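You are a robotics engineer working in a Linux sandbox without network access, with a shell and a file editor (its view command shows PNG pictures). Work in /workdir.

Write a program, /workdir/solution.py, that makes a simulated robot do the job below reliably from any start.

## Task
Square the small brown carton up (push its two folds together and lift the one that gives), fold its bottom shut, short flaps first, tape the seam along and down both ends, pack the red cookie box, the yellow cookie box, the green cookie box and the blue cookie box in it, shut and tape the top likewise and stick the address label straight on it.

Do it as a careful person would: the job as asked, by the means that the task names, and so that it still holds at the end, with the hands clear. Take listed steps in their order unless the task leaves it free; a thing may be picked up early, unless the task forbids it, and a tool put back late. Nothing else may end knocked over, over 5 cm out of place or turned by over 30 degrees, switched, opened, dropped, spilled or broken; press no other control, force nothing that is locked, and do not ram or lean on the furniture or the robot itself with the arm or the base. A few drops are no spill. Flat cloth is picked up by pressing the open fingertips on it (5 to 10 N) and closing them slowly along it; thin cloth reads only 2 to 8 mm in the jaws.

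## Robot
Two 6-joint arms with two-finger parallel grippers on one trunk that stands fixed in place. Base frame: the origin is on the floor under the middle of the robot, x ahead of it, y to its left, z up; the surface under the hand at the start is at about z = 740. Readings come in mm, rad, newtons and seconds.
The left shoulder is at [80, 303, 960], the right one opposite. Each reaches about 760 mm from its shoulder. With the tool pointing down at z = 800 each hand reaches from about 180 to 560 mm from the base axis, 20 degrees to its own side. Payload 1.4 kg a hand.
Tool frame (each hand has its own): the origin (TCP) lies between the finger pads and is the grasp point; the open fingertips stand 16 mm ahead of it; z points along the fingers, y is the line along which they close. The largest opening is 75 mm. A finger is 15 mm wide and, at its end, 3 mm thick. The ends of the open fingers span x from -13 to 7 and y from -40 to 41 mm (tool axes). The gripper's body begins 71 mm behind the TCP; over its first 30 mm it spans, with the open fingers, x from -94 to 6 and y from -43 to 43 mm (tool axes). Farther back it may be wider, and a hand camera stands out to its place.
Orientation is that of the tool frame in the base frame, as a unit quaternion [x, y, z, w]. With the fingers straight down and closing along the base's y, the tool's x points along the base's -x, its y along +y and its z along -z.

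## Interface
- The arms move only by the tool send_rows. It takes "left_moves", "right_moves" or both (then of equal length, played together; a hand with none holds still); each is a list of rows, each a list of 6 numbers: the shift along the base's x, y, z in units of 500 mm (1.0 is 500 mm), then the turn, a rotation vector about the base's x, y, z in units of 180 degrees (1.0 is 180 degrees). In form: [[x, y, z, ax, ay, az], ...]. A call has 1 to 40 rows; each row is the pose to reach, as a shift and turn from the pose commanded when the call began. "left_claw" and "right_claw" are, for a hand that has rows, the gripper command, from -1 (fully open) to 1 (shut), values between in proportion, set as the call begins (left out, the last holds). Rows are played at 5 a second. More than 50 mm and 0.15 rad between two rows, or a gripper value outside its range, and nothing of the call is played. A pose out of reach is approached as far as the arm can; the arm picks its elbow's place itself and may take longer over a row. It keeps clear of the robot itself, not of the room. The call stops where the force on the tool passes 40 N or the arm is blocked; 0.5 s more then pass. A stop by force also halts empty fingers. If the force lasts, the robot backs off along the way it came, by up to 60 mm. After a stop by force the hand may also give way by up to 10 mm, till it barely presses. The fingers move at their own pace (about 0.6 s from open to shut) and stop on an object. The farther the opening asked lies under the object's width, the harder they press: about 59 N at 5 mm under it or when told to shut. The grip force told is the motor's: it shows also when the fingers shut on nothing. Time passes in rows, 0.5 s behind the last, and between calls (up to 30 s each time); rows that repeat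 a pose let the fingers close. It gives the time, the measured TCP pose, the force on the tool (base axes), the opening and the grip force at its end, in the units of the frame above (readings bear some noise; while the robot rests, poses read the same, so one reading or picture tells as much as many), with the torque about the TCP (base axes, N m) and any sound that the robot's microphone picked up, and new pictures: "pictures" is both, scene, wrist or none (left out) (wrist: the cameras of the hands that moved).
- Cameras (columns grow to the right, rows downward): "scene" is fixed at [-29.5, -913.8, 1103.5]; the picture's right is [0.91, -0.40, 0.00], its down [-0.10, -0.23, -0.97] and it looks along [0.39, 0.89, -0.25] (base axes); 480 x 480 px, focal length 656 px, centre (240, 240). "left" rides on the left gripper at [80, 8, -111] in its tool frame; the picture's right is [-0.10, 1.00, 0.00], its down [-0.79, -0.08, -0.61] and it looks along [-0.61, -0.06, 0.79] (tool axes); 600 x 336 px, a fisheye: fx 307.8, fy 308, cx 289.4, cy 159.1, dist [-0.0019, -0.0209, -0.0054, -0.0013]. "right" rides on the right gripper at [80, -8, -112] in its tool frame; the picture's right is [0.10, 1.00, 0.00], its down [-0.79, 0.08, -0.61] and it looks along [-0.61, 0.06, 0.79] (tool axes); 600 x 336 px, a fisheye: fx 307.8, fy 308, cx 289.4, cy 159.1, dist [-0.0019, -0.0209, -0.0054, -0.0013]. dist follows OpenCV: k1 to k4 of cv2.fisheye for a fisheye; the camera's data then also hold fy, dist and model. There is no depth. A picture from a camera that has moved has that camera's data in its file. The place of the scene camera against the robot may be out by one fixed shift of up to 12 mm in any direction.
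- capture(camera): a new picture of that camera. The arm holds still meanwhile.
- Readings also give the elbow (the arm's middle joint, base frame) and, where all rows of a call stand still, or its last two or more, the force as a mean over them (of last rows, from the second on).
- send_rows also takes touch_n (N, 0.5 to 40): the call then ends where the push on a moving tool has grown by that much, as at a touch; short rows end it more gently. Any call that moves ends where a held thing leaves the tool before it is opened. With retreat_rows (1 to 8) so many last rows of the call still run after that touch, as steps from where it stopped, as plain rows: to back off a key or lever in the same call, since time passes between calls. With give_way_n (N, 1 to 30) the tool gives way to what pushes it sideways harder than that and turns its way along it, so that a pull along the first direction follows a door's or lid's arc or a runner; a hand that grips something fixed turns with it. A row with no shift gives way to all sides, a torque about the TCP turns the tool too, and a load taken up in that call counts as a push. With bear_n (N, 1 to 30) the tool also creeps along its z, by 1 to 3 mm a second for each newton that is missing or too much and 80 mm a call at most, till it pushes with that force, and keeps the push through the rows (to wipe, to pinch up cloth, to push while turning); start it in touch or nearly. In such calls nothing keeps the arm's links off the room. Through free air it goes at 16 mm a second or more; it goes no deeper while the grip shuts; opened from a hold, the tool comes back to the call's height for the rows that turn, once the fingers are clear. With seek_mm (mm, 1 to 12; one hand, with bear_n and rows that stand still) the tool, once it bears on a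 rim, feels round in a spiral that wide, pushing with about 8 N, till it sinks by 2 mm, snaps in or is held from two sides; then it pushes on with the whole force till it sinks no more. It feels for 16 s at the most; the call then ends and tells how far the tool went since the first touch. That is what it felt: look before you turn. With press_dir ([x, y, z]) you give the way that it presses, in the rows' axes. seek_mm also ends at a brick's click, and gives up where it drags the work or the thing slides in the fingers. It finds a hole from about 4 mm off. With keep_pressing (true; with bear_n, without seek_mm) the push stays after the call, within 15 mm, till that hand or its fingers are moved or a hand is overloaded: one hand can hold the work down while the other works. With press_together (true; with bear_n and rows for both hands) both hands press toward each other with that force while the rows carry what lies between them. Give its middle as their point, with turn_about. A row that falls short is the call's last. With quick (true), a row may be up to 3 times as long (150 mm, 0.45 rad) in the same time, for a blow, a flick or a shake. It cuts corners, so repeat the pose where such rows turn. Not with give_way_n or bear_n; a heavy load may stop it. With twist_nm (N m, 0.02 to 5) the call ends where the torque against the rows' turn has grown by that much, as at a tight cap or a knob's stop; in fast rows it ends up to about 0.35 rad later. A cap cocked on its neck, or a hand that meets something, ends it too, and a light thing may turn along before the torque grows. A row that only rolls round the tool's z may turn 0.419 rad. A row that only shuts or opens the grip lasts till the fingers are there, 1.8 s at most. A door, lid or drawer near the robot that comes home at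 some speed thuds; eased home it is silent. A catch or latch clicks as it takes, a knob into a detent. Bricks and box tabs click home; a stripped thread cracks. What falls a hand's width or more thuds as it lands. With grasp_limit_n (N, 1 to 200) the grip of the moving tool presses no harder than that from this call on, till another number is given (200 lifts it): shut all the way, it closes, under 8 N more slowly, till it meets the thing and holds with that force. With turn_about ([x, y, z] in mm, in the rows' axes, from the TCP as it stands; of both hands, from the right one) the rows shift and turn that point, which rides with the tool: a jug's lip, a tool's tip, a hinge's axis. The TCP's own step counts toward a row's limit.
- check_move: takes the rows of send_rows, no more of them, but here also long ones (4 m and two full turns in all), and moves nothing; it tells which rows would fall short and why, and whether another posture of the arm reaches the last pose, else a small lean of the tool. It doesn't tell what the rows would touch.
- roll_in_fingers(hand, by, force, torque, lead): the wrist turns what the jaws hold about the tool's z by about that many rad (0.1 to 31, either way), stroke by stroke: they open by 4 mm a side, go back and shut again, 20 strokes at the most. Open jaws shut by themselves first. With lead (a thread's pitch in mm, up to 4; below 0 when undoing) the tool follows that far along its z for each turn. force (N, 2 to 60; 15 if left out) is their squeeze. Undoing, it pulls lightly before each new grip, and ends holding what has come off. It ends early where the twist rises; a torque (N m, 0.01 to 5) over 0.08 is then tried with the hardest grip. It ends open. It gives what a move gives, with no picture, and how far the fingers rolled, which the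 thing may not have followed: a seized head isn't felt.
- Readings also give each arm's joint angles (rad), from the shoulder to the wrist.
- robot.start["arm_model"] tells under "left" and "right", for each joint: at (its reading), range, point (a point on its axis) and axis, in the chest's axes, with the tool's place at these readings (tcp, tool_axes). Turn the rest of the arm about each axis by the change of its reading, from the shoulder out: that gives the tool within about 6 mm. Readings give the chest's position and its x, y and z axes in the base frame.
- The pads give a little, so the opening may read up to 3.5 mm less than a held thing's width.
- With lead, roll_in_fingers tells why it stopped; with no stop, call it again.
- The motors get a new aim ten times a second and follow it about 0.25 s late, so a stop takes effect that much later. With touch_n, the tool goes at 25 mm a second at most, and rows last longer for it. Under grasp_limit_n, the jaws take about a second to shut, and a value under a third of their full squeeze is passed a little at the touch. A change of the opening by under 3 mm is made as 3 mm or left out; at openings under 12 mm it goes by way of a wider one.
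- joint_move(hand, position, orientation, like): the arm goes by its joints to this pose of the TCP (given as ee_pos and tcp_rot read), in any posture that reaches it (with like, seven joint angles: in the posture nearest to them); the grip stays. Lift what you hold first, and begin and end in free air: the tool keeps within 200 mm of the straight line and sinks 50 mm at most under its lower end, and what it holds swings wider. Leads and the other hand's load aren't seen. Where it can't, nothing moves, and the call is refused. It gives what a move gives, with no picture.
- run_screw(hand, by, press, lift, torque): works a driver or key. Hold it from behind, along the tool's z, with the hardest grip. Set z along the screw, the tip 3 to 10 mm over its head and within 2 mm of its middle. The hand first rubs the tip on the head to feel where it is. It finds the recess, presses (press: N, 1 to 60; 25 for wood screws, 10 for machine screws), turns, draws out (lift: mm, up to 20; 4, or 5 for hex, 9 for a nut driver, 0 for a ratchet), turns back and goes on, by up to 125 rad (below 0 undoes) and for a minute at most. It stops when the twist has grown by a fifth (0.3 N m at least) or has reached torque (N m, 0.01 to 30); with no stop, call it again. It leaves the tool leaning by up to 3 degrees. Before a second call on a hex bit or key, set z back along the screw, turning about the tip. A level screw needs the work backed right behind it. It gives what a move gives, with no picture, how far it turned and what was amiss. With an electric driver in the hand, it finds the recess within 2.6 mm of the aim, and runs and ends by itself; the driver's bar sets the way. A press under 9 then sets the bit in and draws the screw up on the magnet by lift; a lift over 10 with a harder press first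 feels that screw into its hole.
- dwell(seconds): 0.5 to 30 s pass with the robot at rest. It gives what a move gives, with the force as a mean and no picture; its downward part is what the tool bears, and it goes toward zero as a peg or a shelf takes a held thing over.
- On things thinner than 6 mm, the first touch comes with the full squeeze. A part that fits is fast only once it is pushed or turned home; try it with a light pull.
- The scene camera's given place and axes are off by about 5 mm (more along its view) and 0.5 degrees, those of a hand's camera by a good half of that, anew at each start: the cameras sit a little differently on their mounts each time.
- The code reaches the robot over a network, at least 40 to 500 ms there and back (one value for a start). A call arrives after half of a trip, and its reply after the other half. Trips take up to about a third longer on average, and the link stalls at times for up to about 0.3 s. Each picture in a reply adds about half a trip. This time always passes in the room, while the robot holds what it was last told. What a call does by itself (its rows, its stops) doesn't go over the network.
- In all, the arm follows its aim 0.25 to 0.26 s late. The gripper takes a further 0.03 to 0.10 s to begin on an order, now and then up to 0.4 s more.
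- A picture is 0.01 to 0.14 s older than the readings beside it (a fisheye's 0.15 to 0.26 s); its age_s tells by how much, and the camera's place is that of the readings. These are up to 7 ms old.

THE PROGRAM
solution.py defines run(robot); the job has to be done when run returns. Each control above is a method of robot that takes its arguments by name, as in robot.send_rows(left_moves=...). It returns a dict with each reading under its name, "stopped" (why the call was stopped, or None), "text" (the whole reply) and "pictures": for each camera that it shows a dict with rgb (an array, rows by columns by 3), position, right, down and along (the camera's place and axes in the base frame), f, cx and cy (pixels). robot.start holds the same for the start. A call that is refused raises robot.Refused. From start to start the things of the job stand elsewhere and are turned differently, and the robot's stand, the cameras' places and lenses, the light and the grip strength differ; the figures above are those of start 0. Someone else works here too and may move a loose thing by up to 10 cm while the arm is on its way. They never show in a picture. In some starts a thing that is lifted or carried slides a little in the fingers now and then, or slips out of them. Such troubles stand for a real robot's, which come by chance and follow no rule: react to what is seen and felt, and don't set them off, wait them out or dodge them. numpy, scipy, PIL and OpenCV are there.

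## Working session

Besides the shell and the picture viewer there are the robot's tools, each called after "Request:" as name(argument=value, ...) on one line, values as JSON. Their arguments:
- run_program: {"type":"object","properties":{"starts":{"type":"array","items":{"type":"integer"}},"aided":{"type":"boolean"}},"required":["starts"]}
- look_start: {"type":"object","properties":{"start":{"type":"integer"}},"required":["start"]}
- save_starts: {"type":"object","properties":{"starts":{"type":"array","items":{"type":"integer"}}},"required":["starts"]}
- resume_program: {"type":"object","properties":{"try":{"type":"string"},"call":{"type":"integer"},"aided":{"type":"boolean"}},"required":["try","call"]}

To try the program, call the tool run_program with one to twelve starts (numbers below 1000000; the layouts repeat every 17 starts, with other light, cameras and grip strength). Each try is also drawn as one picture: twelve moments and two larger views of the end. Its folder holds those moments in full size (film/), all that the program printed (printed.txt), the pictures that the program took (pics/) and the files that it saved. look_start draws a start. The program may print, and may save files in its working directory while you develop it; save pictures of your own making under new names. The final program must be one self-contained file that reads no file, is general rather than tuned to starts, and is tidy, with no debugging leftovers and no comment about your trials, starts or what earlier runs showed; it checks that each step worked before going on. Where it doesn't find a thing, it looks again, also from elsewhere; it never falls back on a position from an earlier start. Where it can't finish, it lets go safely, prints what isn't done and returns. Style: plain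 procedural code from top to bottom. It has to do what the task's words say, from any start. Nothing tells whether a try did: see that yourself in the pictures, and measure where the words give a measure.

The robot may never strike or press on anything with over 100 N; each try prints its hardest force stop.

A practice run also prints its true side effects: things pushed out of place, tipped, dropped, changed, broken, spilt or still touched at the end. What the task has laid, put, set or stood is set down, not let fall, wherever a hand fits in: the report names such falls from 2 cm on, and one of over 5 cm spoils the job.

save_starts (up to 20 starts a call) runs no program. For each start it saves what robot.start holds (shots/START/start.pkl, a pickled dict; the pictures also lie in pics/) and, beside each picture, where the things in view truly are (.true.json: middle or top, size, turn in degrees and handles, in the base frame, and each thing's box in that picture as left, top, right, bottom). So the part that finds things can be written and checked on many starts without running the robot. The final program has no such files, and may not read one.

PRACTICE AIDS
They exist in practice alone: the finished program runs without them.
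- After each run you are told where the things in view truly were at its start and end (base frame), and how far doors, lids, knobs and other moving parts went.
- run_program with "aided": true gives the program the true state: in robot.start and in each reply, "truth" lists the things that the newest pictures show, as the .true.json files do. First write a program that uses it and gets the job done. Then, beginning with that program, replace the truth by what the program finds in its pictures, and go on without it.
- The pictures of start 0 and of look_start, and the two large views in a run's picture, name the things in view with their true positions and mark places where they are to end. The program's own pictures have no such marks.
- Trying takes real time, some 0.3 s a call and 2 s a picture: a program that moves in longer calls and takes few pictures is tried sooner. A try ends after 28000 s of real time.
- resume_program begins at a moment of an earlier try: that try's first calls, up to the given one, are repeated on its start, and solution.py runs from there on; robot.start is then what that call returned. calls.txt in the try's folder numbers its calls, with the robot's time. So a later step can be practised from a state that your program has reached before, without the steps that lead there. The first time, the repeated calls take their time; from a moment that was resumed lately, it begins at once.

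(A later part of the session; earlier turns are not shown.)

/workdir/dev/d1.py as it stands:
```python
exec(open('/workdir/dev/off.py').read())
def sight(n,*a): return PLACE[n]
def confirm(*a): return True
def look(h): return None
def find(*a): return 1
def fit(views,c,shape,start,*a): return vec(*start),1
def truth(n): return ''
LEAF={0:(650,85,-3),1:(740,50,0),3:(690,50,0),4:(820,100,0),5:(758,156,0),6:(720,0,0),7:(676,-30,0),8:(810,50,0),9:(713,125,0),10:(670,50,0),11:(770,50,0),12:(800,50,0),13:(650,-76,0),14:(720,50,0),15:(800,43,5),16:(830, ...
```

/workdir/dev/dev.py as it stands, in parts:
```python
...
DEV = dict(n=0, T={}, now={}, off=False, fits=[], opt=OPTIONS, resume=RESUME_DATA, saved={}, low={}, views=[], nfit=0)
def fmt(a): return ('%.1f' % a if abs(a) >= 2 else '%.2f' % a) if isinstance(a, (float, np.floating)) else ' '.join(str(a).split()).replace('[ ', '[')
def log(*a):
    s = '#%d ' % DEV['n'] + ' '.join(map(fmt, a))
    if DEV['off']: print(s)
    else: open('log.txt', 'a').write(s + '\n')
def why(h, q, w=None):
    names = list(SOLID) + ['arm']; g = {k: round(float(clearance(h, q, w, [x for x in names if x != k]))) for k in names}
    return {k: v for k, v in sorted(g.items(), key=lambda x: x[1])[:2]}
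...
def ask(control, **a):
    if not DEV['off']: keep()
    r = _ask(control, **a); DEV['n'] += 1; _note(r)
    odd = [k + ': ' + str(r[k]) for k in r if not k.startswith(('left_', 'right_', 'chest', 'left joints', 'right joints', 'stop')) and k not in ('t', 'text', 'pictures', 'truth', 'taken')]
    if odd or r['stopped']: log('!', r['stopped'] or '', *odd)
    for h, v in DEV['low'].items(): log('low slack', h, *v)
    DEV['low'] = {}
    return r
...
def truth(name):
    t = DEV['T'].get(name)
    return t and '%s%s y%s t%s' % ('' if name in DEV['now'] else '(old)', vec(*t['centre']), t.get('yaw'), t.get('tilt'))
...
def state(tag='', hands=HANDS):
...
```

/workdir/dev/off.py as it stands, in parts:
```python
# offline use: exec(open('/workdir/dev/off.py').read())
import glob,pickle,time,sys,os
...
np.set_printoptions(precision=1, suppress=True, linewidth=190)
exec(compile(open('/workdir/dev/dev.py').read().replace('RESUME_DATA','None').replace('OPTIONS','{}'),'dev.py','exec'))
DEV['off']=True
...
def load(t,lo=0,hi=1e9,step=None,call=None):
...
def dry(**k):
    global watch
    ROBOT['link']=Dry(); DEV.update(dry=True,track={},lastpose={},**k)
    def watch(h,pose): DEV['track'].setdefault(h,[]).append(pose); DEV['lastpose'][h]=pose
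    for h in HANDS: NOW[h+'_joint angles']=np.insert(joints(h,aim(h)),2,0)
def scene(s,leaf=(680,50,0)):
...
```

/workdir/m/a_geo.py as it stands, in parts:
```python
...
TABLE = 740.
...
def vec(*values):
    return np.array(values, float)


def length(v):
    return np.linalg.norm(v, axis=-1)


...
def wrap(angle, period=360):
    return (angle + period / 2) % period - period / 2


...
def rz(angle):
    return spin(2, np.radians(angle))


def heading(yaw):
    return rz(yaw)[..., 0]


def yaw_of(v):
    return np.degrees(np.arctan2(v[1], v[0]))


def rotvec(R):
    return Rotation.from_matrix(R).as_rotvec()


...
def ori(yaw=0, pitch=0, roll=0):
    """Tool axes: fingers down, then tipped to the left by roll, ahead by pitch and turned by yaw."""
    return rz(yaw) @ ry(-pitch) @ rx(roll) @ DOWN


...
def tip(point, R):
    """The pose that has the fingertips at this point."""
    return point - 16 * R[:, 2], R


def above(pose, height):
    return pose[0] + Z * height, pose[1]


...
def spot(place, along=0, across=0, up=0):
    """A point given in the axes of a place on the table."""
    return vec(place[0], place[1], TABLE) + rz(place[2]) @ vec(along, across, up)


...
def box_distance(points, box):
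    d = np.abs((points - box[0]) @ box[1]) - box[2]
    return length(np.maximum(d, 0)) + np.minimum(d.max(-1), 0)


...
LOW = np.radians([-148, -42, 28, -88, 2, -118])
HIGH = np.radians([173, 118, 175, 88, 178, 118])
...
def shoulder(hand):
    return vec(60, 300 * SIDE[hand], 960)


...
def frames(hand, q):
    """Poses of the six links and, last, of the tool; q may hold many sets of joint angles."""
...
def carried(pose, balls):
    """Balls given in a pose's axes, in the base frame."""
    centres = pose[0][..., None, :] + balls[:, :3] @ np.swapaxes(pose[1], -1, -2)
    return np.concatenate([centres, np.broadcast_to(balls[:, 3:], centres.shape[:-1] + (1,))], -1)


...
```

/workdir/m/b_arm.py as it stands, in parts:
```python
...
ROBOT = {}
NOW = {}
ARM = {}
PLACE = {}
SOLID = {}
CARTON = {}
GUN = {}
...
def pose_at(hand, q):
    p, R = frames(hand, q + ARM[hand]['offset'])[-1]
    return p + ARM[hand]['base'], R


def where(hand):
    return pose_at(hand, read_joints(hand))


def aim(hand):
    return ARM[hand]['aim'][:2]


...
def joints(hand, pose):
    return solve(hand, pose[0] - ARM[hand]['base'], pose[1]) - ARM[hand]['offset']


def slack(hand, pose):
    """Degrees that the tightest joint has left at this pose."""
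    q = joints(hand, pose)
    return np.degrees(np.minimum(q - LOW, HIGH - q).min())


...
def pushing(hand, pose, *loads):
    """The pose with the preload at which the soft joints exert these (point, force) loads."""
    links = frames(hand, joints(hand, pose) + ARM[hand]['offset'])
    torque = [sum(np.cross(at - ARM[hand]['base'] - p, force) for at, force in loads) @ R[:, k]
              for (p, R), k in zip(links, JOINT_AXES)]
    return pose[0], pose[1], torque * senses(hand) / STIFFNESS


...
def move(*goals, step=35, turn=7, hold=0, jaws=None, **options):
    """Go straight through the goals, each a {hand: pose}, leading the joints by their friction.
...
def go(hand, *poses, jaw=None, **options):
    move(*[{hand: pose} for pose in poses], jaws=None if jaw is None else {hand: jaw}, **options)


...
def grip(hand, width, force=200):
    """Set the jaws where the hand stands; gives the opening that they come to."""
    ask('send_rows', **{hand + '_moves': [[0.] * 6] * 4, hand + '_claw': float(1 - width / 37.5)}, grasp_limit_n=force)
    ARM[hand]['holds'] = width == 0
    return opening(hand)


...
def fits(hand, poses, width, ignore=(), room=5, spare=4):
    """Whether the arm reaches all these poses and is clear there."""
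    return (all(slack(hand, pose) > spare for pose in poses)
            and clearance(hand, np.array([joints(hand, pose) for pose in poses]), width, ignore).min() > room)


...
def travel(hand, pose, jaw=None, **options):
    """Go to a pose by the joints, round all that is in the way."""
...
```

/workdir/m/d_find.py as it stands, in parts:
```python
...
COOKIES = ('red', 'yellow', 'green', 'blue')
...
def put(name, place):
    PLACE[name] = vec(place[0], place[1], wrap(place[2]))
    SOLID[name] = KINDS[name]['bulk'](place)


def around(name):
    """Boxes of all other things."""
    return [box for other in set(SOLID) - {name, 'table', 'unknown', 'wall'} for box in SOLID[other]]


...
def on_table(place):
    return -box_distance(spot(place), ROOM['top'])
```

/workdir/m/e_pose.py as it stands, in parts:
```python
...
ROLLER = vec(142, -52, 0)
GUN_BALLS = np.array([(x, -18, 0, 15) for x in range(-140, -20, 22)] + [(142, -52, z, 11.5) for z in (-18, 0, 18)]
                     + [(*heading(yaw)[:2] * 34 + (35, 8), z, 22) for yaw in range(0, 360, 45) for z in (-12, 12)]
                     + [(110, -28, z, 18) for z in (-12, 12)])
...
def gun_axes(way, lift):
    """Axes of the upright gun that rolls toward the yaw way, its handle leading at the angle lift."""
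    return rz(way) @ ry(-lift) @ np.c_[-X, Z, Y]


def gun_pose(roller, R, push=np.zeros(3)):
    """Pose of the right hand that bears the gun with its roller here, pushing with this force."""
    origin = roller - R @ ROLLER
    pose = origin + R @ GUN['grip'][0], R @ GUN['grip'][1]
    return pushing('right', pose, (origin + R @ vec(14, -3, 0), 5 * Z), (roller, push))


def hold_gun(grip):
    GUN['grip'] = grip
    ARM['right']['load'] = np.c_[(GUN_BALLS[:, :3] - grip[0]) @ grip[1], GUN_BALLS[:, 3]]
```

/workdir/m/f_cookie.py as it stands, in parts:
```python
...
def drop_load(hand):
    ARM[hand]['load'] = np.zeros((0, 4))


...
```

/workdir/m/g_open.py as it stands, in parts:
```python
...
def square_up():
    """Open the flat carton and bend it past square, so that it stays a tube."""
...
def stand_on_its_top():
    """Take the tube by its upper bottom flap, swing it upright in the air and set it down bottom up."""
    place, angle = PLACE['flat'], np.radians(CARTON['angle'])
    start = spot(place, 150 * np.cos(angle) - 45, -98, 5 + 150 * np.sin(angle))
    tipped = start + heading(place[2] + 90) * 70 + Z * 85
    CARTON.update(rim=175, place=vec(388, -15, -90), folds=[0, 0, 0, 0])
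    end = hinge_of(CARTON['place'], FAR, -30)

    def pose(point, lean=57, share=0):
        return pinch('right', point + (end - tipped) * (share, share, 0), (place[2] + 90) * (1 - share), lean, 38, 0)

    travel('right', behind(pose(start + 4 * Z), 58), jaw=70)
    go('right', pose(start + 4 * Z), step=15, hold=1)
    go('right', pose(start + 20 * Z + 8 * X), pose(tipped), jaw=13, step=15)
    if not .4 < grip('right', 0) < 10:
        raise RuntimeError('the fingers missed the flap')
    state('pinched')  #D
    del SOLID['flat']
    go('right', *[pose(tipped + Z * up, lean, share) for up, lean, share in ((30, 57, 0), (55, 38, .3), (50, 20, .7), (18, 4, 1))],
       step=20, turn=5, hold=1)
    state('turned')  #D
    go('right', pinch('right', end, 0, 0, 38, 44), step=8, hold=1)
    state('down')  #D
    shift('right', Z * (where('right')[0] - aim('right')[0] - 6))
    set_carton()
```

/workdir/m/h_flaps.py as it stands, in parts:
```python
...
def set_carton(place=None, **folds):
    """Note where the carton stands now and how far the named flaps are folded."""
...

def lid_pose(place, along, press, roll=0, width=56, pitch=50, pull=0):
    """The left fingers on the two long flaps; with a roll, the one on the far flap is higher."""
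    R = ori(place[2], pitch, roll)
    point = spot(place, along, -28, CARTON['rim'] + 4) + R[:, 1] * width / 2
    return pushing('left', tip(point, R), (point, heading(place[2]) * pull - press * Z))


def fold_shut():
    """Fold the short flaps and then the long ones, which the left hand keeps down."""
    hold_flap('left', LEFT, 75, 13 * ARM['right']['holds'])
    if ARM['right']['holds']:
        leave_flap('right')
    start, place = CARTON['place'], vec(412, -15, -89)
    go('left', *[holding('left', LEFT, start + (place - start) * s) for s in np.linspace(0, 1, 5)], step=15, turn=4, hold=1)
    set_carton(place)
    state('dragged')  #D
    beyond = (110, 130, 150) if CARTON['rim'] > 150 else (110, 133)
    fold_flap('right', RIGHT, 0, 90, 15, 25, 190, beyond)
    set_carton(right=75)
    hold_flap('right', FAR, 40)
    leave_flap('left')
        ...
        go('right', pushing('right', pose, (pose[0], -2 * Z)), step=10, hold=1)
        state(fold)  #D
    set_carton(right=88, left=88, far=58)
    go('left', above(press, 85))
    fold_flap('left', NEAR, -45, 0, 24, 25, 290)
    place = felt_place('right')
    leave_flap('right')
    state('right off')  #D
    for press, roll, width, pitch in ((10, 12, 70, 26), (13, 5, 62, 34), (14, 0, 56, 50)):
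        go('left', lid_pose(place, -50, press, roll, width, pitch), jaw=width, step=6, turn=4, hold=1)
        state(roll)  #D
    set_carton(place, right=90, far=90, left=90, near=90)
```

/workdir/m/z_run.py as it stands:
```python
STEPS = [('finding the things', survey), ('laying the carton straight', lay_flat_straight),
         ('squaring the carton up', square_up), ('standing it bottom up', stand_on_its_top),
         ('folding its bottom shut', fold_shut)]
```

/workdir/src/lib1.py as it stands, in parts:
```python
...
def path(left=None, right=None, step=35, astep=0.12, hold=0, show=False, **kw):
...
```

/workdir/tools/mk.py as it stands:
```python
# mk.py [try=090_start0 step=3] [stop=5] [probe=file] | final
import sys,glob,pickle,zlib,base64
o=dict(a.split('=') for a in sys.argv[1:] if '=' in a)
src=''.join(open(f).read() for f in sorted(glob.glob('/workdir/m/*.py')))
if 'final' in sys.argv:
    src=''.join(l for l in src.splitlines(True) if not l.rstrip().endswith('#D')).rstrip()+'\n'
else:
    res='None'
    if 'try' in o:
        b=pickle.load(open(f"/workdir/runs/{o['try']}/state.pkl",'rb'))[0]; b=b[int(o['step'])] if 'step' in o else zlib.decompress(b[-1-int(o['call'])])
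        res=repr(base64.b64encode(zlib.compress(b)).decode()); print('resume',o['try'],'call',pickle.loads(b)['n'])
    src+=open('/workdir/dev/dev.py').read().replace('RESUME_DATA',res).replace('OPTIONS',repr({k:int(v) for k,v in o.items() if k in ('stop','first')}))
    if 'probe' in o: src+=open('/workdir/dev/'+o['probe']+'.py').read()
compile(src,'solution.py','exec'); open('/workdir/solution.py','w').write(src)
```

```bash
cd /workdir
cat > m/i_tape.py <<'E'
# ---------------------------------------------------------------- taping

def on_gun(place, grip):
    """Pose of the hand that has this grip on the lying gun."""
    return spot(place, *grip[0][:2], 29), rz(place[2]) @ grip[1]


def taping_grip():
    return vec(-40, -18, 0), ori(180, 10 if CARTON['rim'] > 150 else 4)


def grip_fits(place, grip, spare):
    pose = on_gun(place, grip)
    return fits('right', (pose, above(pose, 55)), 60, ('gun',), spare, spare)


def gun_room(place, zone=()):
    """Distance of the lying gun from all other things and from the boxes of a zone."""
    balls = carried((spot(place, up=29), rz(place[2])), GUN_BALLS)
    gaps = [(box_distance(balls[:, :3], box) - balls[:, 3]).min() for box in around('gun') + list(zone)]
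    return min(gaps + [on_table(vec(*spot(place, u, n)[:2], 0)) + 20 for u, n in ((0, 0), (120, -40))])


def gun_places(near, zone=()):
    """Free places at which the right hand can grip the gun for taping, those near a place first."""
    places = np.random.default_rng(0).uniform((200, -620, -180), (600, -100, 180), (5000, 3))
    off = np.abs(wrap(places[:, 2] - yaw_of((places[:, :2] - shoulder('right')[:2]).T)))
    places = places[(off > 60) & (off < 135)]
    for place in places[np.argsort(length(places[:, :2] - near[:2]) + np.abs(wrap(places[:, 2] - near[2])))]:
        if gun_room(place, zone) > 18 and grip_fits(place, taping_grip(), 9):
            yield place


def gun_drag(start, goal):
    """Poses in which the right hand drags the gun by its handle from start to goal; None if it cannot."""
    step = vec(*(goal - start)[:2], wrap(goal[2] - start[2]))
    way = [start + step * s for s in np.linspace(0, 1, 10)]
    if min(gun_room(place) for place in way[1:-1]) > min(12, gun_room(start) - 2, gun_room(goal) - 2):
        for pitch in (10, 0, 20, -10, 30, -20, 40):
            poses = [on_gun(place, (vec(pitch * .8 - 82, -18, 0), ori(0, pitch))) for place in way]
            if fits('right', poses + [above(poses[0], 55), above(poses[-1], 55)], 60, ('gun',), 6):
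                return poses
    return None


def grasp_gun(grip):
    """Shut the right hand on the gun's handle; False if the gun has moved or was missed."""
    before = PLACE['gun']
    travel('right', above(on_gun(before, grip), 55), jaw=60, hold=1)
    if not confirm('gun', [look('right')], before) or length((PLACE['gun'] - before)[:2]) > 20:
        return False
    pose = on_gun(PLACE['gun'], grip)
    go('right', above(pose, 35), pose, step=12, hold=1)
    if 17 < grip_on('right') < 27:
        return True
    leave_gun()
    return False


def grip_on(hand):
    return grip(hand, 0)


def leave_gun():
    grip('right', 60)
    drop_load('right')
    go('right', above(aim('right'), 55))


def drag_gun(poses, goal):
    place = PLACE['gun']
    if grasp_gun(((poses[0][0] - spot(place, up=29)) @ rz(place[2]), rz(-place[2]) @ poses[0][1])):
        go('right', *[pushing('right', above(pose, 2), (pose[0], 2 * Z)) for pose in poses], step=15, turn=5, hold=2)
        put('gun', goal)
        leave_gun()
        log('dragged gun', goal, truth('gun'))  #D


def take_gun():
    """Take the gun up with the taping grip, first turning it on the table so that the wrist can."""
    for _ in range(6):
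        place = sight('gun')
        if not grip_fits(place, taping_grip(), 3):
            plan = next(((poses, goal) for goal in gun_places(place) for poses in [gun_drag(place, goal)] if poses), None)
            if plan is None:
                break
            drag_gun(*plan)
        elif grasp_gun(taping_grip()):
            hold_gun(taping_grip())
            GUN['taken'] = PLACE['gun']
            del SOLID['gun']
            go('right', gun_pose(spot(PLACE['gun'], *ROLLER[:2], 85), rz(PLACE['gun'][2])), step=12, hold=1)
            gunstate('lifted')  #D
            return
    raise RuntimeError('the tape gun could not be taken')


def taping_pose(place, along, height, lift, push=0, press=0):
    """The gun rolling to the left, its roller this far along the seam and this high over it."""
    return gun_pose(spot(place, -along, 0, CARTON['rim'] + 3 + height), gun_axes(place[2] + 180, lift),
                    -push * heading(place[2]) - press * Z)


def steady_pose(place, press, pull=0):
    """The left fingers on the taped seam, behind the gun."""
    point = spot(place, 35, -5, CARTON['rim'] + 4)
    return pushing('left', tip(point, ori(-15, 36)), (point, heading(place[2]) * pull - press * Z))


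def tape_seam():
    """Roll the tape up the right end wall, along the seam and down the left one, and cut it."""
    place = CARTON['place']

    def roll(holder, *path, **options):
        move(*[{'right': taping_pose(place, *point), 'left': holder(.7 * point[3])} for point in path], **{'step': 5, 'hold': 1, **options})
        gunstate(path[-1])  #D

    def on_lid(pull):
        return lid_pose(place, -50, 14, pull=pull)

    def behind_gun(pull):
        return steady_pose(place, 10, pull)

    travel('right', taping_pose(place, -150, -52, 78), hold=1)
    gunstate('before')  #D
    look('left'), look('right')  #D
    roll(on_lid, (-125, -52, 78, 0), (-114.5, -52, 78, 4.5), hold=9)
    roll(on_lid, (-114.5, -30, 70, 4.5), (-114.5, -12, 63, 4.5))
    roll(on_lid, (-114.5, 0, 62, 4), (-113, 6, 58, 3, 2), (-109, 10, 56, 2, 4), (-95, 11.5, 56, 0, 6))
    roll(on_lid, (-55, 11.5, 56, 0, 6))
    look('left')  #D
    go('left', lid_pose(place, -50, 0), above(lid_pose(place, -70, 0), 30), above(lid_pose(place, -230, 0), 60))
    gunstate('left off')  #D
    travel('left', pose_at('left', np.radians([10, -25, 90, 55, 90, 0])), jaw=40)
    for along, lift in ((10, 48), (80, 38)):
        go('right', taping_pose(place, along, 11.5, lift, 0, 6), step=8, hold=1)
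        gunstate(along)  #D
    travel('left', above(steady_pose(place, 0), 30))
    go('left', steady_pose(place, 10), step=10, hold=1)
    roll(behind_gun, (92, 11.5, 36, 0, 5), (98, 11.5, 36, 0, 1.5))
    roll(behind_gun, (110, 8, 35, 0, .5), (117, -3, 34, 0), (117, -12, 33, 0), (114.5, -12, 32, -4))
    roll(behind_gun, (114.5, -32, 30, -4))
    roll(behind_gun, (114.5, -55, 28, -4))
    for lift in (38, 44, 50, 56):
        roll(behind_gun, (114.5, -55, lift, -4), hold=4)
        if 'snap' in NOW['heard']:
            break
    roll(behind_gun, (114.5, -55, lift, 0), (135, -55, lift, 0))


E
python3 - <<'E'
p='/workdir/dev/dev.py'; s=open(p).read()
s+='''def gunstate(tag=''):
    if DEV.get('dry'): return
    p, R = where('right'); G = R @ GUN['grip'][1].T; o = p - G @ GUN['grip'][0]; t = DEV['now'].get('gun'); c = DEV['T']['c inside']
    F = rz(c['yaw'] + 180 * (abs(wrap(c['yaw'] + 90)) < 90)); r = (o + G @ ROLLER - vec(*c['top'][:2], TABLE + CARTON['rim'] + 3)) @ F
    state('%s rol%s e%.0f ln%.0f g%s' % (tag, fmt(r.round().astype(int)), np.degrees(np.arctan2(-G[2, 0], -G[:, 0] @ F[:, 0])), np.degrees(np.arcsin(G[2, 2])),
          t and fmt(((vec(*t['centre']) - o) @ G).round().astype(int)) + '/%s/%s' % (t.get('yaw'), t.get('tilt'))))
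'''
open(p,'w').write(s)
p='/workdir/m/h_flaps.py'; s=open(p).read()
s=s.replace("vec(412, -15, -89)","vec(422, 10, -86)").replace("(14, 0, 56, 50)","(14, 0, 56, 56)").replace("width=56, pitch=50","width=56, pitch=56")
open(p,'w').write(s)
open('/workdir/m/z_run.py','w').write('''STEPS = [('finding the things', survey), ('laying the carton straight', lay_flat_straight),
         ('squaring the carton up', square_up), ('standing it bottom up', stand_on_its_top),
         ('folding its bottom shut', fold_shut), ('taking the tape gun', take_gun), ('taping the bottom', tape_seam)]


''')
E
cat > /tmp/a.py <<'E'
exec(open('/workdir/dev/d1.py').read())
_log=log
log=lambda *a: 0 if a[0] in ('   r','tube','low slack') else _log(*a)
lay_flat_straight=lambda:0
for rim in (175,103):
    scene(0,LEAF[0])
    for c in COOKIES: del SOLID[c]
    put('flat',(395,80,-90)); dry(mute=('table','flat','carton','gun'),sthr=10,thr=11,held=2)
    if rim==175: square_up(); stand_on_its_top()
    else: del SOLID['flat']; CARTON.update(rim=103,folds=[0]*4); set_carton((390,80,-118))
    fold_shut(); DEV['held']=22; take_gun()
    try: tape_seam()
    except RuntimeError as e: print(e)
E
N=70 tools/o
```

```text
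#88 dragged gun [291.7 -258.4 70.5] 
   grasp_gun:53 r J6:12 label=9
   tape_seam:132 l J4:6 arm=2
   tape_seam:134 l J4:8 
   tape_seam:136 r J5:29 arm=9
   tape_seam:138 l J2:3 arm=-8
   tape_seam:139 l J4:49 arm=-11
   roll:115 r J5:29 arm=-12 | l J4:53 arm=-12
   roll:115 r J3:16 arm=-12 | l J4:53 arm=-12
   roll:115 r J3:15 arm=0 | l J4:53 arm=0
   roll:115 r J3:13 arm=8 | l J4:53 arm=8
   roll:115 r J3:15 arm=6 | l J4:53 arm=6
   roll:115 r J5:28 arm=4 | l J4:53 arm=4
   roll:115 r J5:28 arm=4 | l J4:53 arm=4
   roll:115 r J5:28 arm=5 | l J4:53 arm=5
   roll:115 r J5:28 arm=-1 | l J4:53 arm=-1
#173 dragged gun [503.1 -247.9 -58.8] 
   tape_seam:132 l J6:16 arm=2
   tape_seam:138 l J2:21 arm=5
   tape_seam:139 l J4:63 arm=0
   roll:115 r J5:23 arm=0 | l J4:68 arm=0
   roll:115 r J3:6 arm=2 | l J4:68 arm=2
   roll:115 r J3:-1 
#191 REACH right [404.1 266.5 920.5] [73.4 90. 20.5 -25.3 155.8 -65.4]
a pose lies out of the right arm's reach
```

```bash
cd /workdir && python3 - <<'E'
p='/workdir/m/h_flaps.py'; s=open(p).read()
s=s.replace("vec(422, 10, -86)","vec(422, 5 if CARTON['rim'] > 150 else -20, -85)")
open(p,'w').write(s)
p='/workdir/m/i_tape.py'; s=open(p).read()
s=s.replace("10 if CARTON['rim'] > 150 else 4","10 if CARTON['rim'] > 150 else 6").replace("(10, 48), (80, 38)","(10, 48), (90, 36)").replace("(92, 11.5, 36, 0, 5), ","(94, 11.5, 36, 0, 5), ")
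s=s.replace("grip_on('right')","grip('right', 0)").replace('''def grip_on(hand):
    return grip(hand, 0)


''','').replace("def grasp_gun(grip)","def grasp_gun(seat)").replace("on_gun(before, grip)","on_gun(before, seat)").replace("on_gun(PLACE['gun'], grip)","on_gun(PLACE['gun'], seat)")
open(p,'w').write(s)
E
python3 tools/mk.py try=098_start0 step=5
```

```text
resume 098_start0 call 167
```

Request:
resume_program(try="098_start0", call=167, aided=true)

```text
start 0: the program ran to its end; ended at 392 s after 31 calls; force stops 0; side effects: tape gun is still touched; picture: runs/100_start0/film.png
truly, at the start (base frame, mm): small brown carton middle [350.0, 84.0, 741.0], turned -99.0 degrees; red cookie box middle [305.0, 311.0, 759.0], turned -77.0 degrees; small brown carton inside top [306.0, 91.0, 818.0], turned -99.0 degrees; yellow cookie box middle [413.0, 425.0, 759.0], turned -144.0 degrees; green cookie box middle [437.0, 292.0, 759.0], turned -54.0 degrees; blue cookie box middle [534.0, 454.0, 759.0], turned 179.0 degrees; address label middle [371.0, -434.0, 815.0], turned -90.0 degrees; small brown carton back bottom flap middle [239.0, -50.0, 750.0], turned to 0.0 degrees (shut 90.0, open 0.0); small brown carton back wall middle [326.0, -64.0, 750.0], turned to 178.0 degrees (shut 90.0, open 0.0); small brown carton right wall middle [322.0, -89.0, 744.0], turned to 2.0 degrees (shut 90.0, open 0.0); small brown carton front bottom flap middle [263.0, 98.0, 741.0], turned to 0.0 degrees (shut 90.0, open 0.0); small brown carton left bottom flap middle [271.0, 122.0, 748.0], turned to 0.0 degrees (shut 90.0, open 0.0); small brown carton left wall middle [354.0, 108.0, 748.0], turned to 2.0 degrees (shut 90.0, open 0.0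); small brown carton back top flap middle [413.0, -78.0, 750.0], turned to 0.0 degrees (shut 90.0, open 0.0); small brown carton right top flap middle [405.0, -103.0, 744.0], turned to -0.0 degrees (shut 90.0, open 0.0); small brown carton front top flap middle [437.0, 70.0, 741.0], turned to 0.0 degrees (shut 90.0, open 0.0)
truly, at the end (base frame, mm): small brown carton middle [344.0, 188.0, 865.0], turned -87.0 degrees; red cookie box middle [303.0, 318.0, 759.0], turned -73.0 degrees; small brown carton inside top [420.0, 192.0, 910.0], turned -87.0 degrees; yellow cookie box middle [413.0, 425.0, 759.0], turned -144.0 degrees; green cookie box middle [340.0, 487.0, 759.0], turned 20.0 degrees; address label middle [371.0, -434.0, 815.0], turned -90.0 degrees; red tape gun middle [421.0, 153.0, 1033.0], turned -93.0 degrees; small brown carton right wall middle [426.0, 89.0, 865.0], turned to 88.5 degrees (shut 90.0, open 0.0); small brown carton back bottom flap middle [459.0, 191.0, 915.0], turned to 90.3 degrees (shut 90.0, open 0.0); small brown carton front bottom flap middle [382.0, 190.0, 915.0], turned to 90.3 degrees (shut 90.0, open 0.0); small brown carton left bottom flap middle [416.0, 254.0, 912.0], turned to 90.0 degrees (shut 90.0, open 0.0); small brown carton right bottom flap middle [425.0, 127.0, 912.0], turned to 90.0 degrees (shut 90.0, open 0.0); small brown carton right top flap middle [426.0, 89.0, 781.0], turned to -0.0 degrees (shut 90.0, open 0.0); small brown carton back wall middle [497.0, 193.0, 865.0], turned to 91.5 degrees (shut 90.0, open 0.0); small brown carton left wall middle [415.0, 292.0, 865.0], turned to 88.5 degrees (shut 90.0, open 0.0); small brown carton front top flap middle [344.0, 188.0, 778.0], turned to 0.1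 degrees (shut 90.0, open 0.0)
truly, parts that move: small brown carton back bottom flap turns from 90 (shut) to 0 (open) degrees: 0 at the start, -8 to 90.3 on the way, 90.3 at the end; small brown carton back wall turns from 90 (shut) to 0 (open) degrees: 178 at the start, 45 to 178 on the way, 91.5 at the end; small brown carton right wall turns from 90 (shut) to 0 (open) degrees: 2 at the start, 2 to 135 on the way, 88.5 at the end; small brown carton front bottom flap turns from 90 (shut) to 0 (open) degrees: 0 at the start, -1.2 to 90.3 on the way, 90.3 at the end; small brown carton left bottom flap turns from 90 (shut) to 0 (open) degrees: 0 at the start, -0.1 to 151.6 on the way, 90 at the end; small brown carton left wall turns from 90 (shut) to 0 (open) degrees: 2 at the start, 2 to 135 on the way, 88.5 at the end; small brown carton back top flap turns from 90 (shut) to 0 (open) degrees: 0 at the start, -0.2 to 4 on the way, 1.1 at the end; small brown carton right top flap turns from 90 (shut) to 0 (open) degrees: -0 at the start, -0 to -0 on the way, -0 at the end
FAIL 6 # 198 a move was stopped (out of reach)
```

```bash
cd /workdir && W=210 tools/l 100_start0 | sed 's/ t90//'; ls runs/100_start0/pics | tail -8
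```

```text
#167 == 5 taking the tape gun t 316 cpu 0
#169 gun [445.9 -259. 20.8] 0.88 miss [1.9 1. 0.8]
#171 gun [445.8 -261. 19.9] 0.94 miss [1.8 -1. -0.1]
#176 dragged gun [517.1 -309.7 -66.9] [511. -306. 769.] y-66.0 t0
#178 gun [512.3 -309.9 294.2] 0.86 miss [1.3 -3.9 0.2]
#180 gun [512.2 -308.4 -66. ] 0.92 miss [1.2 -2.4 -0. ]
#183 lifted rol[-445 -123 -91] e-0 ln90 g[-3 -2 -2]/-66.0/0 l d[-2 -2 -2] F[0 -1 16] w56 r d[1 0 1] F[0 0 -6] w22 mid [416 -13 865] y-92 th88 Bb90 Fb90 Lb90
#183 == 6 taping the bottom t 350 cpu 2
#184 before rol[-153 -13 -41] e79 ln-2 g[-1 3 1]/-80.0/92 l d[-2 -2 -2] F[-1 -1 15] w56 r d[1 -1 11] F[1 0 -3] w22 mid [416 -13 865] y-92 th88 Bb90 Fb90 Lb90
#187 !  heard: rip
#187 (-114.5, -52, 78, 4.5) rol[-111 -11 -43] e81 ln-2 g[-1 5 1]/-78.0/92 l d[-5 -9 -1] F[-1 0 13] w56 r d[0 4 9] F[-1 -6 -4] w22 mid [416 -12 865] y-92 th88 Bb90 Fb90 Lb90 Rb90
#188 (-114.5, -12, 63, 4.5) rol[-110 -11 -4] e66 ln-2 g[0 4 1]/-85.0/92 l d[-5 -9 -1] F[-1 0 13] w56 r d[-2 2 11] F[-2 -4 -3] w22 mid [416 -12 865] y-92 th88 Bb90 Fb90 Lb90 Rb90
#189 !  heard: rip
#189 (-95, 11.5, 56, 0, 6) rol[-105 -3 4] e56 ln1 g[0 4 0]/-92.0/89 l d[-3 -4 -2] F[0 1 16] w56 r d[1 -2 -8] F[-1 -3 -2] w22 mid [416 -12 865] y-92 th88 Bb90 Fb90 Lb90 Rb90
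#190 !  heard: rip
#190 (-55, 11.5, 56, 0, 6) rol[-111 14 -15] e47 ln5 g[1 5 0]/-101.0/85 l d[-3 -4 -2] F[0 -1 16] w56 r d[3 -25 -42] F[-1 -7 -4] w22 mid [416 -12 865] y-92 th88 Bb90 Fb90 Lb90 Rb90
#192 left off rol[-112 12 -17] e52 ln4 g[1 4 0]/-98.0/86 l d[-4 0 -10] F[-3 -2 -1] w56 r d[0 -11 -35] F[-2 -2 -4] w22 mid [416 18 865] y-91 th88 Bb90 Fb90 Lb90 Rb90
#194 10 rol[-113 10 -15] e49 ln2 g[-1 3 0]/-94.0/88 l d[-5 0 -9] F[2 0 2] w40 r d[1 -4 -25] F[0 -2 -4] w22 mid [421 104 865] y-89 th88 Bb90 Fb90 Lb90 Rb90
#195 90 rol[-115 11 -15] e39 ln1 g[1 1 -2]/-93.0/89 l d[-5 0 -9] F[0 0 1] w40 r d[1 -5 -21] F[-1 -3 -4] w22 mid [420 189 865] y-87 th88 Bb90 Fb90 Lb90 Rb90
#198 !  right hand out of reach, approached as far as the arm can: row 1 (row 1: the arm would meet the other arm; short by 5.0 mm and 0.017 rad)
#198 FAIL a move was stopped (out of reach) ['tape_seam', 'roll', 'move']
214_right.json
214_right.png
220_left.json
220_left.png
221_right.json
221_right.png
226_left.json
226_left.png
```

View /workdir/runs/100_start0/film.png

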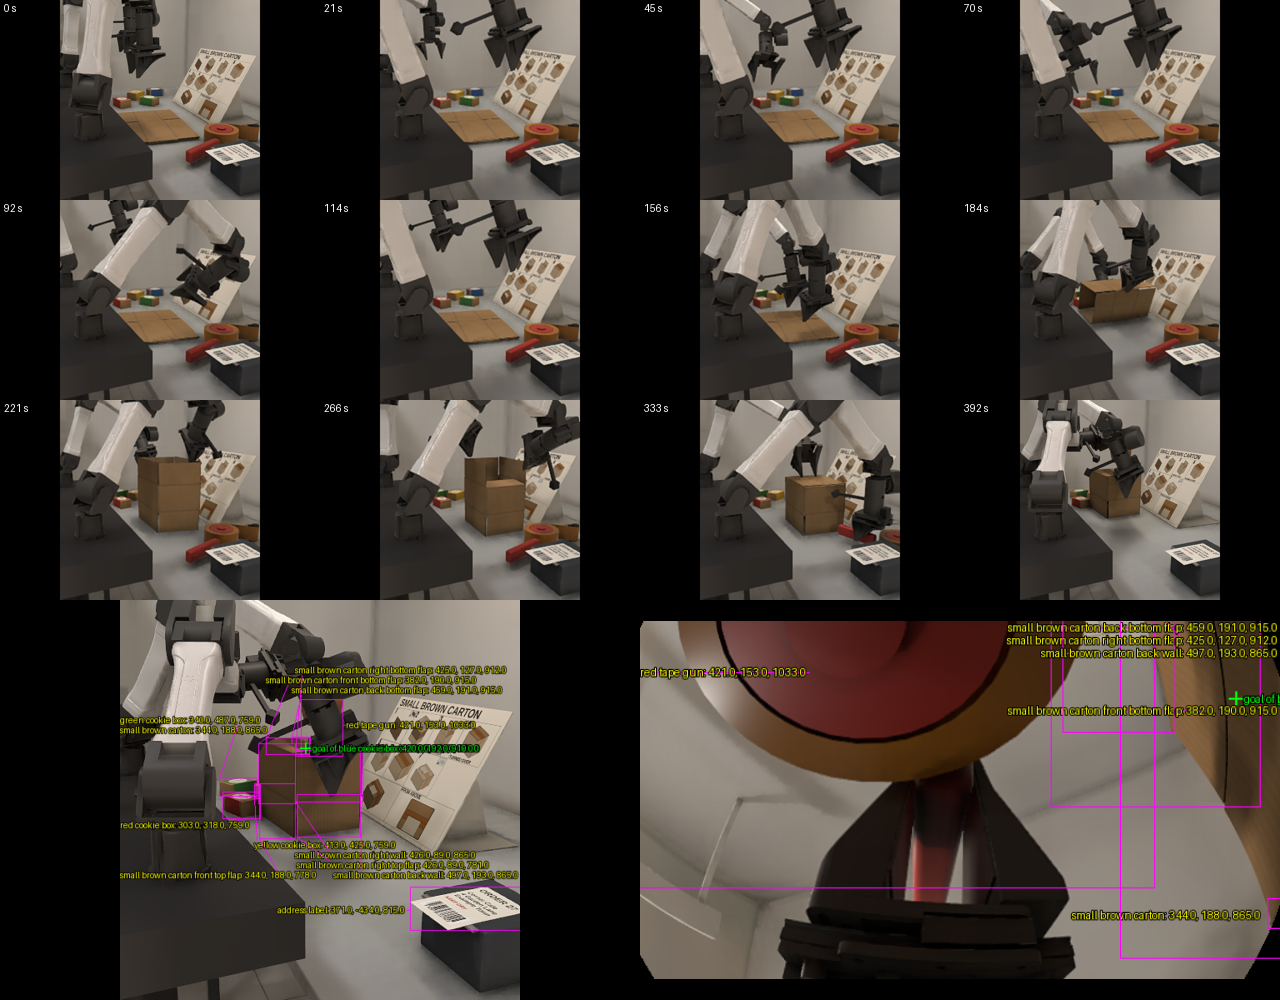

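```bash
cd /workdir && cat > dev/p.py <<'E'
def probe():
    out=[]; dice=np.random.default_rng(0)
    CARTON['rim']=175; hold_gun((vec(-40,-18,0),ori(180,12))); drop_load('right'); place=vec(425,5,-87)
    travel('left',pose_at('left',np.radians([10,-25,90,55,90,0]))); travel('right',taping_pose(place,114,-50,32)[:2],jaw=22)
    travel('left',above(steady_pose(place,0),20),jaw=30)
    def row(h,P):
        p,R=frames(h,np.clip(joints(h,P)+P[2],LOW+.01,HIGH-.01))[-1]; p0,R0,_=ARM[h]['sent']; return np.r_[(p-p0)/500,rotvec(R@R0.T)/np.pi].tolist()
    while len(out)<900:
        v=dice.uniform((405,-40,-92,0,-20,-40,-45,22,-20),(450,40,-80,18,90,40,20,48,15)); CARTON['rim']=(175,103)[len(out)%2]
        place=v[:3]; GUN['grip']=vec(-40,-18,0),ori(180,v[3]); t=spot(place,v[4],v[5],CARTON['rim']+4)
        L=lambda pull:pushing('left',tip(t,ori(*v[6:])),(t,heading(place[2])*pull-9*Z))
        W=[(114.5,-55,30,-4),(117,-3,33,0),(94,11.5,35,0,2),(114.5,-12,32,-4),(114.5,-55,40,-4),(114.5,-55,46,-4),(114.5,-55,52,-4),(130,-55,50,0)]
        Rr=[taping_pose(place,*w) for w in W]
        if min(slack('right',P) for P in Rr+[taping_pose(place,-114,-52,78)])<2: continue
        r=ROBOT['link'].check_move(left_moves=[row('left',L(.7*w[3])) for w in W],right_moves=[row('right',P) for P in Rr])
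        out.append((CARTON['rim'],v,r['text']))
    pickle.dump(out,open('cm.pkl','wb'))
E
python3 tools/mk.py stop=0 probe=p
```

```text
(no output)
```

Request:
run_program(starts=[4], aided=true)

```text
start 4: the program ran to its end; ended at 268 s after 903 calls; force stops 0; side effects: none; picture: runs/101_start4/film.png
truly, at the start (base frame, mm): small brown carton middle [456.0, 30.0, 741.0], turned -101.0 degrees; red cookie box middle [437.0, 376.0, 759.0], turned -102.0 degrees; small brown carton inside top [412.0, 39.0, 818.0], turned -101.0 degrees; yellow cookie box middle [543.0, 223.0, 759.0], turned 1.0 degrees; green cookie box middle [688.0, 219.0, 759.0], turned 95.0 degrees; blue cookie box middle [632.0, -95.0, 759.0], turned -161.0 degrees; address label middle [447.0, -472.0, 815.0], turned -91.0 degrees; small brown carton left bottom flap middle [378.0, 71.0, 748.0], turned to 0.0 degrees (shut 90.0, open 0.0); label feeder middle [473.0, -472.0, 777.0], turned -91.0 degrees; small brown carton front bottom flap middle [370.0, 47.0, 741.0], turned to 0.0 degrees (shut 90.0, open 0.0); small brown carton left wall middle [461.0, 55.0, 748.0], turned to 2.0 degrees (shut 90.0, open 0.0); red tape gun middle [425.0, -311.0, 769.0], turned 6.0 degrees; small brown carton left top flap middle [544.0, 38.0, 748.0], turned to 0.0 degrees (shut 90.0, open 0.0); small brown carton front top flap middle [542.0, 13.0, 741.0], turned to 0.0 degrees (shut 90.0, open 0.0); small brown carton back bottom flap middle [340.0, -100.0, 750.0], turned to 0.0 degrees (shut 90.0, open 0.0); small brown carton right bottom flap middle [339.0, -125.0, 744.0], turned to -0.0 degrees (shut 90.0, open 0.0)
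truly, at the end (base frame, mm): small brown carton middle [456.0, 30.0, 741.0], turned -101.0 degrees; red cookie box middle [437.0, 376.0, 759.0], turned -102.0 degrees; small brown carton inside top [412.0, 39.0, 818.0], turned -101.0 degrees; yellow cookie box middle [543.0, 223.0, 759.0], turned 1.0 degrees; green cookie box middle [688.0, 219.0, 759.0], turned 95.0 degrees; blue cookie box middle [632.0, -95.0, 759.0], turned -161.0 degrees; address label middle [447.0, -472.0, 815.0], turned -91.0 degrees; small brown carton back wall middle [427.0, -117.0, 750.0], turned to 178.0 degrees (shut 90.0, open 0.0); small brown carton left wall middle [461.0, 55.0, 748.0], turned to 2.0 degrees (shut 90.0, open 0.0); small brown carton front bottom flap middle [370.0, 47.0, 741.0], turned to 0.0 degrees (shut 90.0, open 0.0); small brown carton back bottom flap middle [340.0, -100.0, 750.0], turned to 0.0 degrees (shut 90.0, open 0.0); small brown carton left bottom flap middle [378.0, 71.0, 748.0], turned to 0.0 degrees (shut 90.0, open 0.0); small brown carton front top flap middle [542.0, 13.0, 741.0], turned to 0.0 degrees (shut 90.0, open 0.0); small brown carton left top flap middle [544.0, 38.0, 748.0], turned to 0.0 degrees (shut 90.0, open 0.0); small brown carton back top flap middle [513.0, -134.0, 750.0], turned to 0.0 degrees (shut 90.0, open 0.0); red tape gun middle [425.0, -311.0, 769.0], turned 6.0 degrees
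truly, parts that move: small brown carton left bottom flap turns from 90 (shut) to 0 (open) degrees: 0 at the start, 0 to 0 on the way, 0 at the end; small brown carton front bottom flap turns from 90 (shut) to 0 (open) degrees: 0 at the start, 0 to 0 on the way, 0 at the end; small brown carton left wall turns from 90 (shut) to 0 (open) degrees: 2 at the start, 2 to 2 on the way, 2 at the end; small brown carton left top flap turns from 90 (shut) to 0 (open) degrees: 0 at the start, 0 to 0 on the way, 0 at the end; small brown carton front top flap turns from 90 (shut) to 0 (open) degrees: 0 at the start, 0 to 0 on the way, 0 at the end; small brown carton back bottom flap turns from 90 (shut) to 0 (open) degrees: 0 at the start, 0 to 0 on the way, 0 at the end; small brown carton right bottom flap turns from 90 (shut) to 0 (open) degrees: -0 at the start, -0 to -0 on the way, -0 at the end; small brown carton right wall turns from 90 (shut) to 0 (open) degrees: 2 at the start, 2 to 2 on the way, 2 at the end
OK to 0 # 0
```

```bash
cd /workdir && cat > /tmp/a.py <<'E'
exec(open('/workdir/dev/off.py').read())
from collections import Counter
D=pickle.load(open('/workdir/runs/101_start4/cm.pkl','rb'))
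print(Counter(re.sub(r'[\d.]+','',m) for _,_,t in D for m in re.findall(r'\(row \d+: ([^;]*)',t)).most_common(4), sum('every' in t for *_,t in D))
names=['up','fore','fore2','w','w2','cyl','axis','cam','plate','elbow','j4','knee']; n=len(names)
def segs(h,q):
    L=frames(h,q); P=lambda k,*v:L[k][0]+L[k][1]@vec(*v); T=L[6][0]
    S=[(L[1][0],L[2][0]),(L[2][0],L[3][0]),(P(2,50,0,60),L[3][0]),(L[3][0],L[4][0]),(L[4][0],P(3,74,0,70)),(L[4][0],P(6,-44,0,-70)),(P(6,0,0,-130),T),(P(6,88,0,-124),P(6,90,0,-124)),(P(6,-90,0,-77),P(6,0,0,-77)),(P(2,0,-20,0),P(2,0,20,0)),(P(3,0,-20,0),P(3,0,20,0)),(L[2][0],P(2,50,0,60))]
    return np.array([np.linspace(a,b,14) for a,b in S])
F=[];Yb=[];QQ=[]
W=[(114.5,-55,30,-4),(117,-3,33,0),(94,11.5,35,0,2),(114.5,-12,32,-4),(114.5,-55,40,-4),(114.5,-55,46,-4),(114.5,-55,52,-4),(130,-55,50,0)]
M=[]
for rim,v,t in D:
    CARTON['rim']=rim; place=v[:3]; GUN['grip']=vec(-40,-18,0),ori(180,v[3]); p=spot(place,v[4],v[5],rim+4)
    bad={int(k) for m in re.findall(r'short: row ([\d, ]+)',t) for k in m.split(',')}; M.append([k not in bad for k in range(1,9)])
    if 'joint' in t or 'posture;' in t or "can't" in t: continue
    for k in (0,2,6):
        w=W[k]; L=pushing('left',tip(p,ori(*v[6:])),(p,heading(place[2])*.7*w[3]-9*Z)); Rr=taping_pose(place,*w)
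        ql,qr=joints('left',L)+L[2],joints('right',Rr)+Rr[2]; QQ.append((ql,qr,k+1 in bad))
        F.append(length(segs('left',ql)[:,None,:,None]-segs('right',qr)[None,:,None]).min((2,3)).ravel()); Yb.append(k+1 in bad)
pickle.dump(QQ,open('/tmp/qq.pkl','wb'))
F=np.array(F);Yb=np.array(Yb); print(Yb.sum(),(~Yb).sum())
lo=np.percentile(F[~Yb],.3,axis=0); left=Yb.copy()
for _ in range(6):
    c=(F[left]<lo).sum(0); o=np.argsort(-c)[:3]
    print([(names[j//n],names[j%n],round(lo[j]),int(c[j])) for j in o]); left&=~(F[:,o[0]]<lo[o[0]])
print(left.sum())
M=np.array(M); V=np.array([d[1] for d in D]); rim=np.array([d[0] for d in D])
for r in (175,103):
    print(r,(M[rim==r].mean(0)*100).round()); ok=M.all(1)&(rim==r); print(ok.sum(),V[ok].mean(0),V[ok].std(0)); print('   all',V[rim==r].mean(0),V[rim==r].std(0))
E
tools/o
```

```text
[('the arm would meet the other arm', 1255)] 110
918 1782
[('elbow', 'knee', 87, 39), ('elbow', 'elbow', 151, 35), ('elbow', 'up', 153, 34)]
[('w', 'elbow', 139, 31), ('w2', 'up', 170, 30), ('cyl', 'up', 170, 30)]
[('j4', 'cam', 93, 15), ('fore2', 'w2', 51, 14), ('w', 'cyl', 98, 13)]
[('w', 'cyl', 98, 13), ('w2', 'plate', 90, 11), ('fore2', 'plate', 90, 11)]
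[('fore2', 'w2', 51, 7), ('elbow', 'elbow', 151, 7), ('cyl', 'up', 170, 6)]
[('elbow', 'elbow', 151, 7), ('cyl', 'up', 170, 6), ('w2', 'knee', 152, 6)]
806
175 [70. 28. 45. 61. 96. 91. 78. 70.]
28 [424.2   5.6 -84.7  12.3  23.2  -5.2 -10.8  34.5  -3.9] [14.9 18.8  3.2  3.2 29.6 23.2 17.5  6.   8.5]
   all [426.7 -10.4 -84.8   9.5  34.6  -2.  -11.6  35.4  -2.9] [13.1 20.1  3.3  4.5 30.4 23.4 18.1  7.3  9.9]
103 [78. 42. 49. 69. 93. 87. 77. 69.]
82 [428.4 -10.5 -85.8   4.2  22.3  -7.7 -17.3  36.3  -5.7] [13.8 17.7  3.1  2.  28.  20.3 18.   5.4  8.6]
   all [427.4 -13.8 -84.7   3.8  36.5  -1.3 -13.2  34.8  -2.7] [13.  17.7  3.1  2.1 31.2 22.2 18.9  7.4 10.4]
```

```bash
cd /workdir && cat > /tmp/a.py <<'E'
exec(open('/workdir/dev/off.py').read())
from collections import Counter
D=pickle.load(open('/workdir/runs/101_start4/cm.pkl','rb'))
for d in D[:3]: print(d[0],d[1].round(),d[2].replace('the arm would meet the other arm','X').replace('hand would fall short',''))
def pat(t,h):
    m=re.search(h+r' hand would fall short: row ([\d, ]+)',t); b=[int(k) for k in m[1].split(',')] if m else []
    return ''.join('x' if k in b else '.' for k in range(1,9))
print(Counter(pat(t,'left')+' '+pat(t,'right') for *_,t in D).most_common(14))
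from scipy.optimize import minimize
for r in (175,103):
  V=np.array([d[1] for d in D if d[0]==r]); A=np.c_[(V-V.mean(0))/V.std(0),np.ones(len(V))]
  for h,k in (('left',0),('right',0),('right',1),('right',2),('right',6)):
    y=np.array([pat(d[2],h)[k]=='.' for d in D if d[0]==r])*2-1
    w=minimize(lambda w:np.logaddexp(0,-y*(A@w)).sum()+.05*w@w,np.zeros(10)).x; print(r,h,k,w,(y>0).mean().round(2),(np.sign(A@w)==y).mean().round(2))
E
W=420 tools/o
```

```text
175 [449.  15. -84.  12.  23. -29.   2.  36.  -9.] every row is in reach
103 [427.  31. -81.   6.  43. -14.  -6.  31.  -6.] right : row 3 (row 3: X; short by 5.0 mm and 0.0 rad; another posture of the arm reaches the last pose)
175 [445. -22. -85.   2.  72.  23. -29.  45. -18.] right : row 2 (row 2: X; short by 55.0 mm and 0.157 rad; another posture of the arm reaches the last pose)
[('xx...... .x......', 118), ('........ ........', 110), ('........ ..x.....', 84), ('...x.... .xxx....', 65), ('xx...... xx......', 44), ('.x...... .x......', 40), ('x....... x.......', 40), ('........ .xxx...x', 36), ('........ .xxx....', 29), ('........ .xxxxxxx', 29), ('...x.... .xxx...x', 27), ('........ .xxx..xx', 23), ('........ .xx.....', 23), ('...x.... .xxx.xxx', 21)]
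175 left 0 [ 0.1  0.8 -0.4  0.3 -1.1 -0.3 -0.7  0.7 -0.8  1.5] 0.7 0.86
175 right 0 [ 0.4  1.1 -1.1  0.3 -1.  -0.4 -0.6  0.6 -1.   2.7] 0.82 0.88
175 right 1 [-0.1  0.2 -0.   0.2 -0.3 -0.1  0.2  0.1  0.  -1. ] 0.29 0.72
175 right 2 [-0.1 -0.1  0.3 -0.1  0.6  0.4  0.4 -0.8  0.4 -0.3] 0.45 0.76
175 right 6 [-0.3  0.   0.   0.7  0.4  0.4  0.3 -0.8  0.1  1.6] 0.78 0.8
103 left 0 [ 0.   1.4 -0.2 -0.2 -1.2  0.4 -1.2 -0.7 -1.2  2.4] 0.78 0.88
103 right 0 [-0.5  1.2  0.2 -0.2  0.2  1.9 -0.2 -2.7 -0.1  6.9] 0.96 0.96
103 right 1 [ 0.2  0.9 -0.7  0.  -0.9 -0.5 -0.5  0.7 -0.6 -0.5] 0.42 0.79
103 right 2 [ 0.3 -0.3 -0.4  0.1  0.2 -0.2  0.4  0.4  0.5 -0. ] 0.49 0.68
103 right 6 [-0.1 -0.4  0.   0.2  0.  -0.1  0.2  0.   0.1  1.2] 0.77 0.76
```

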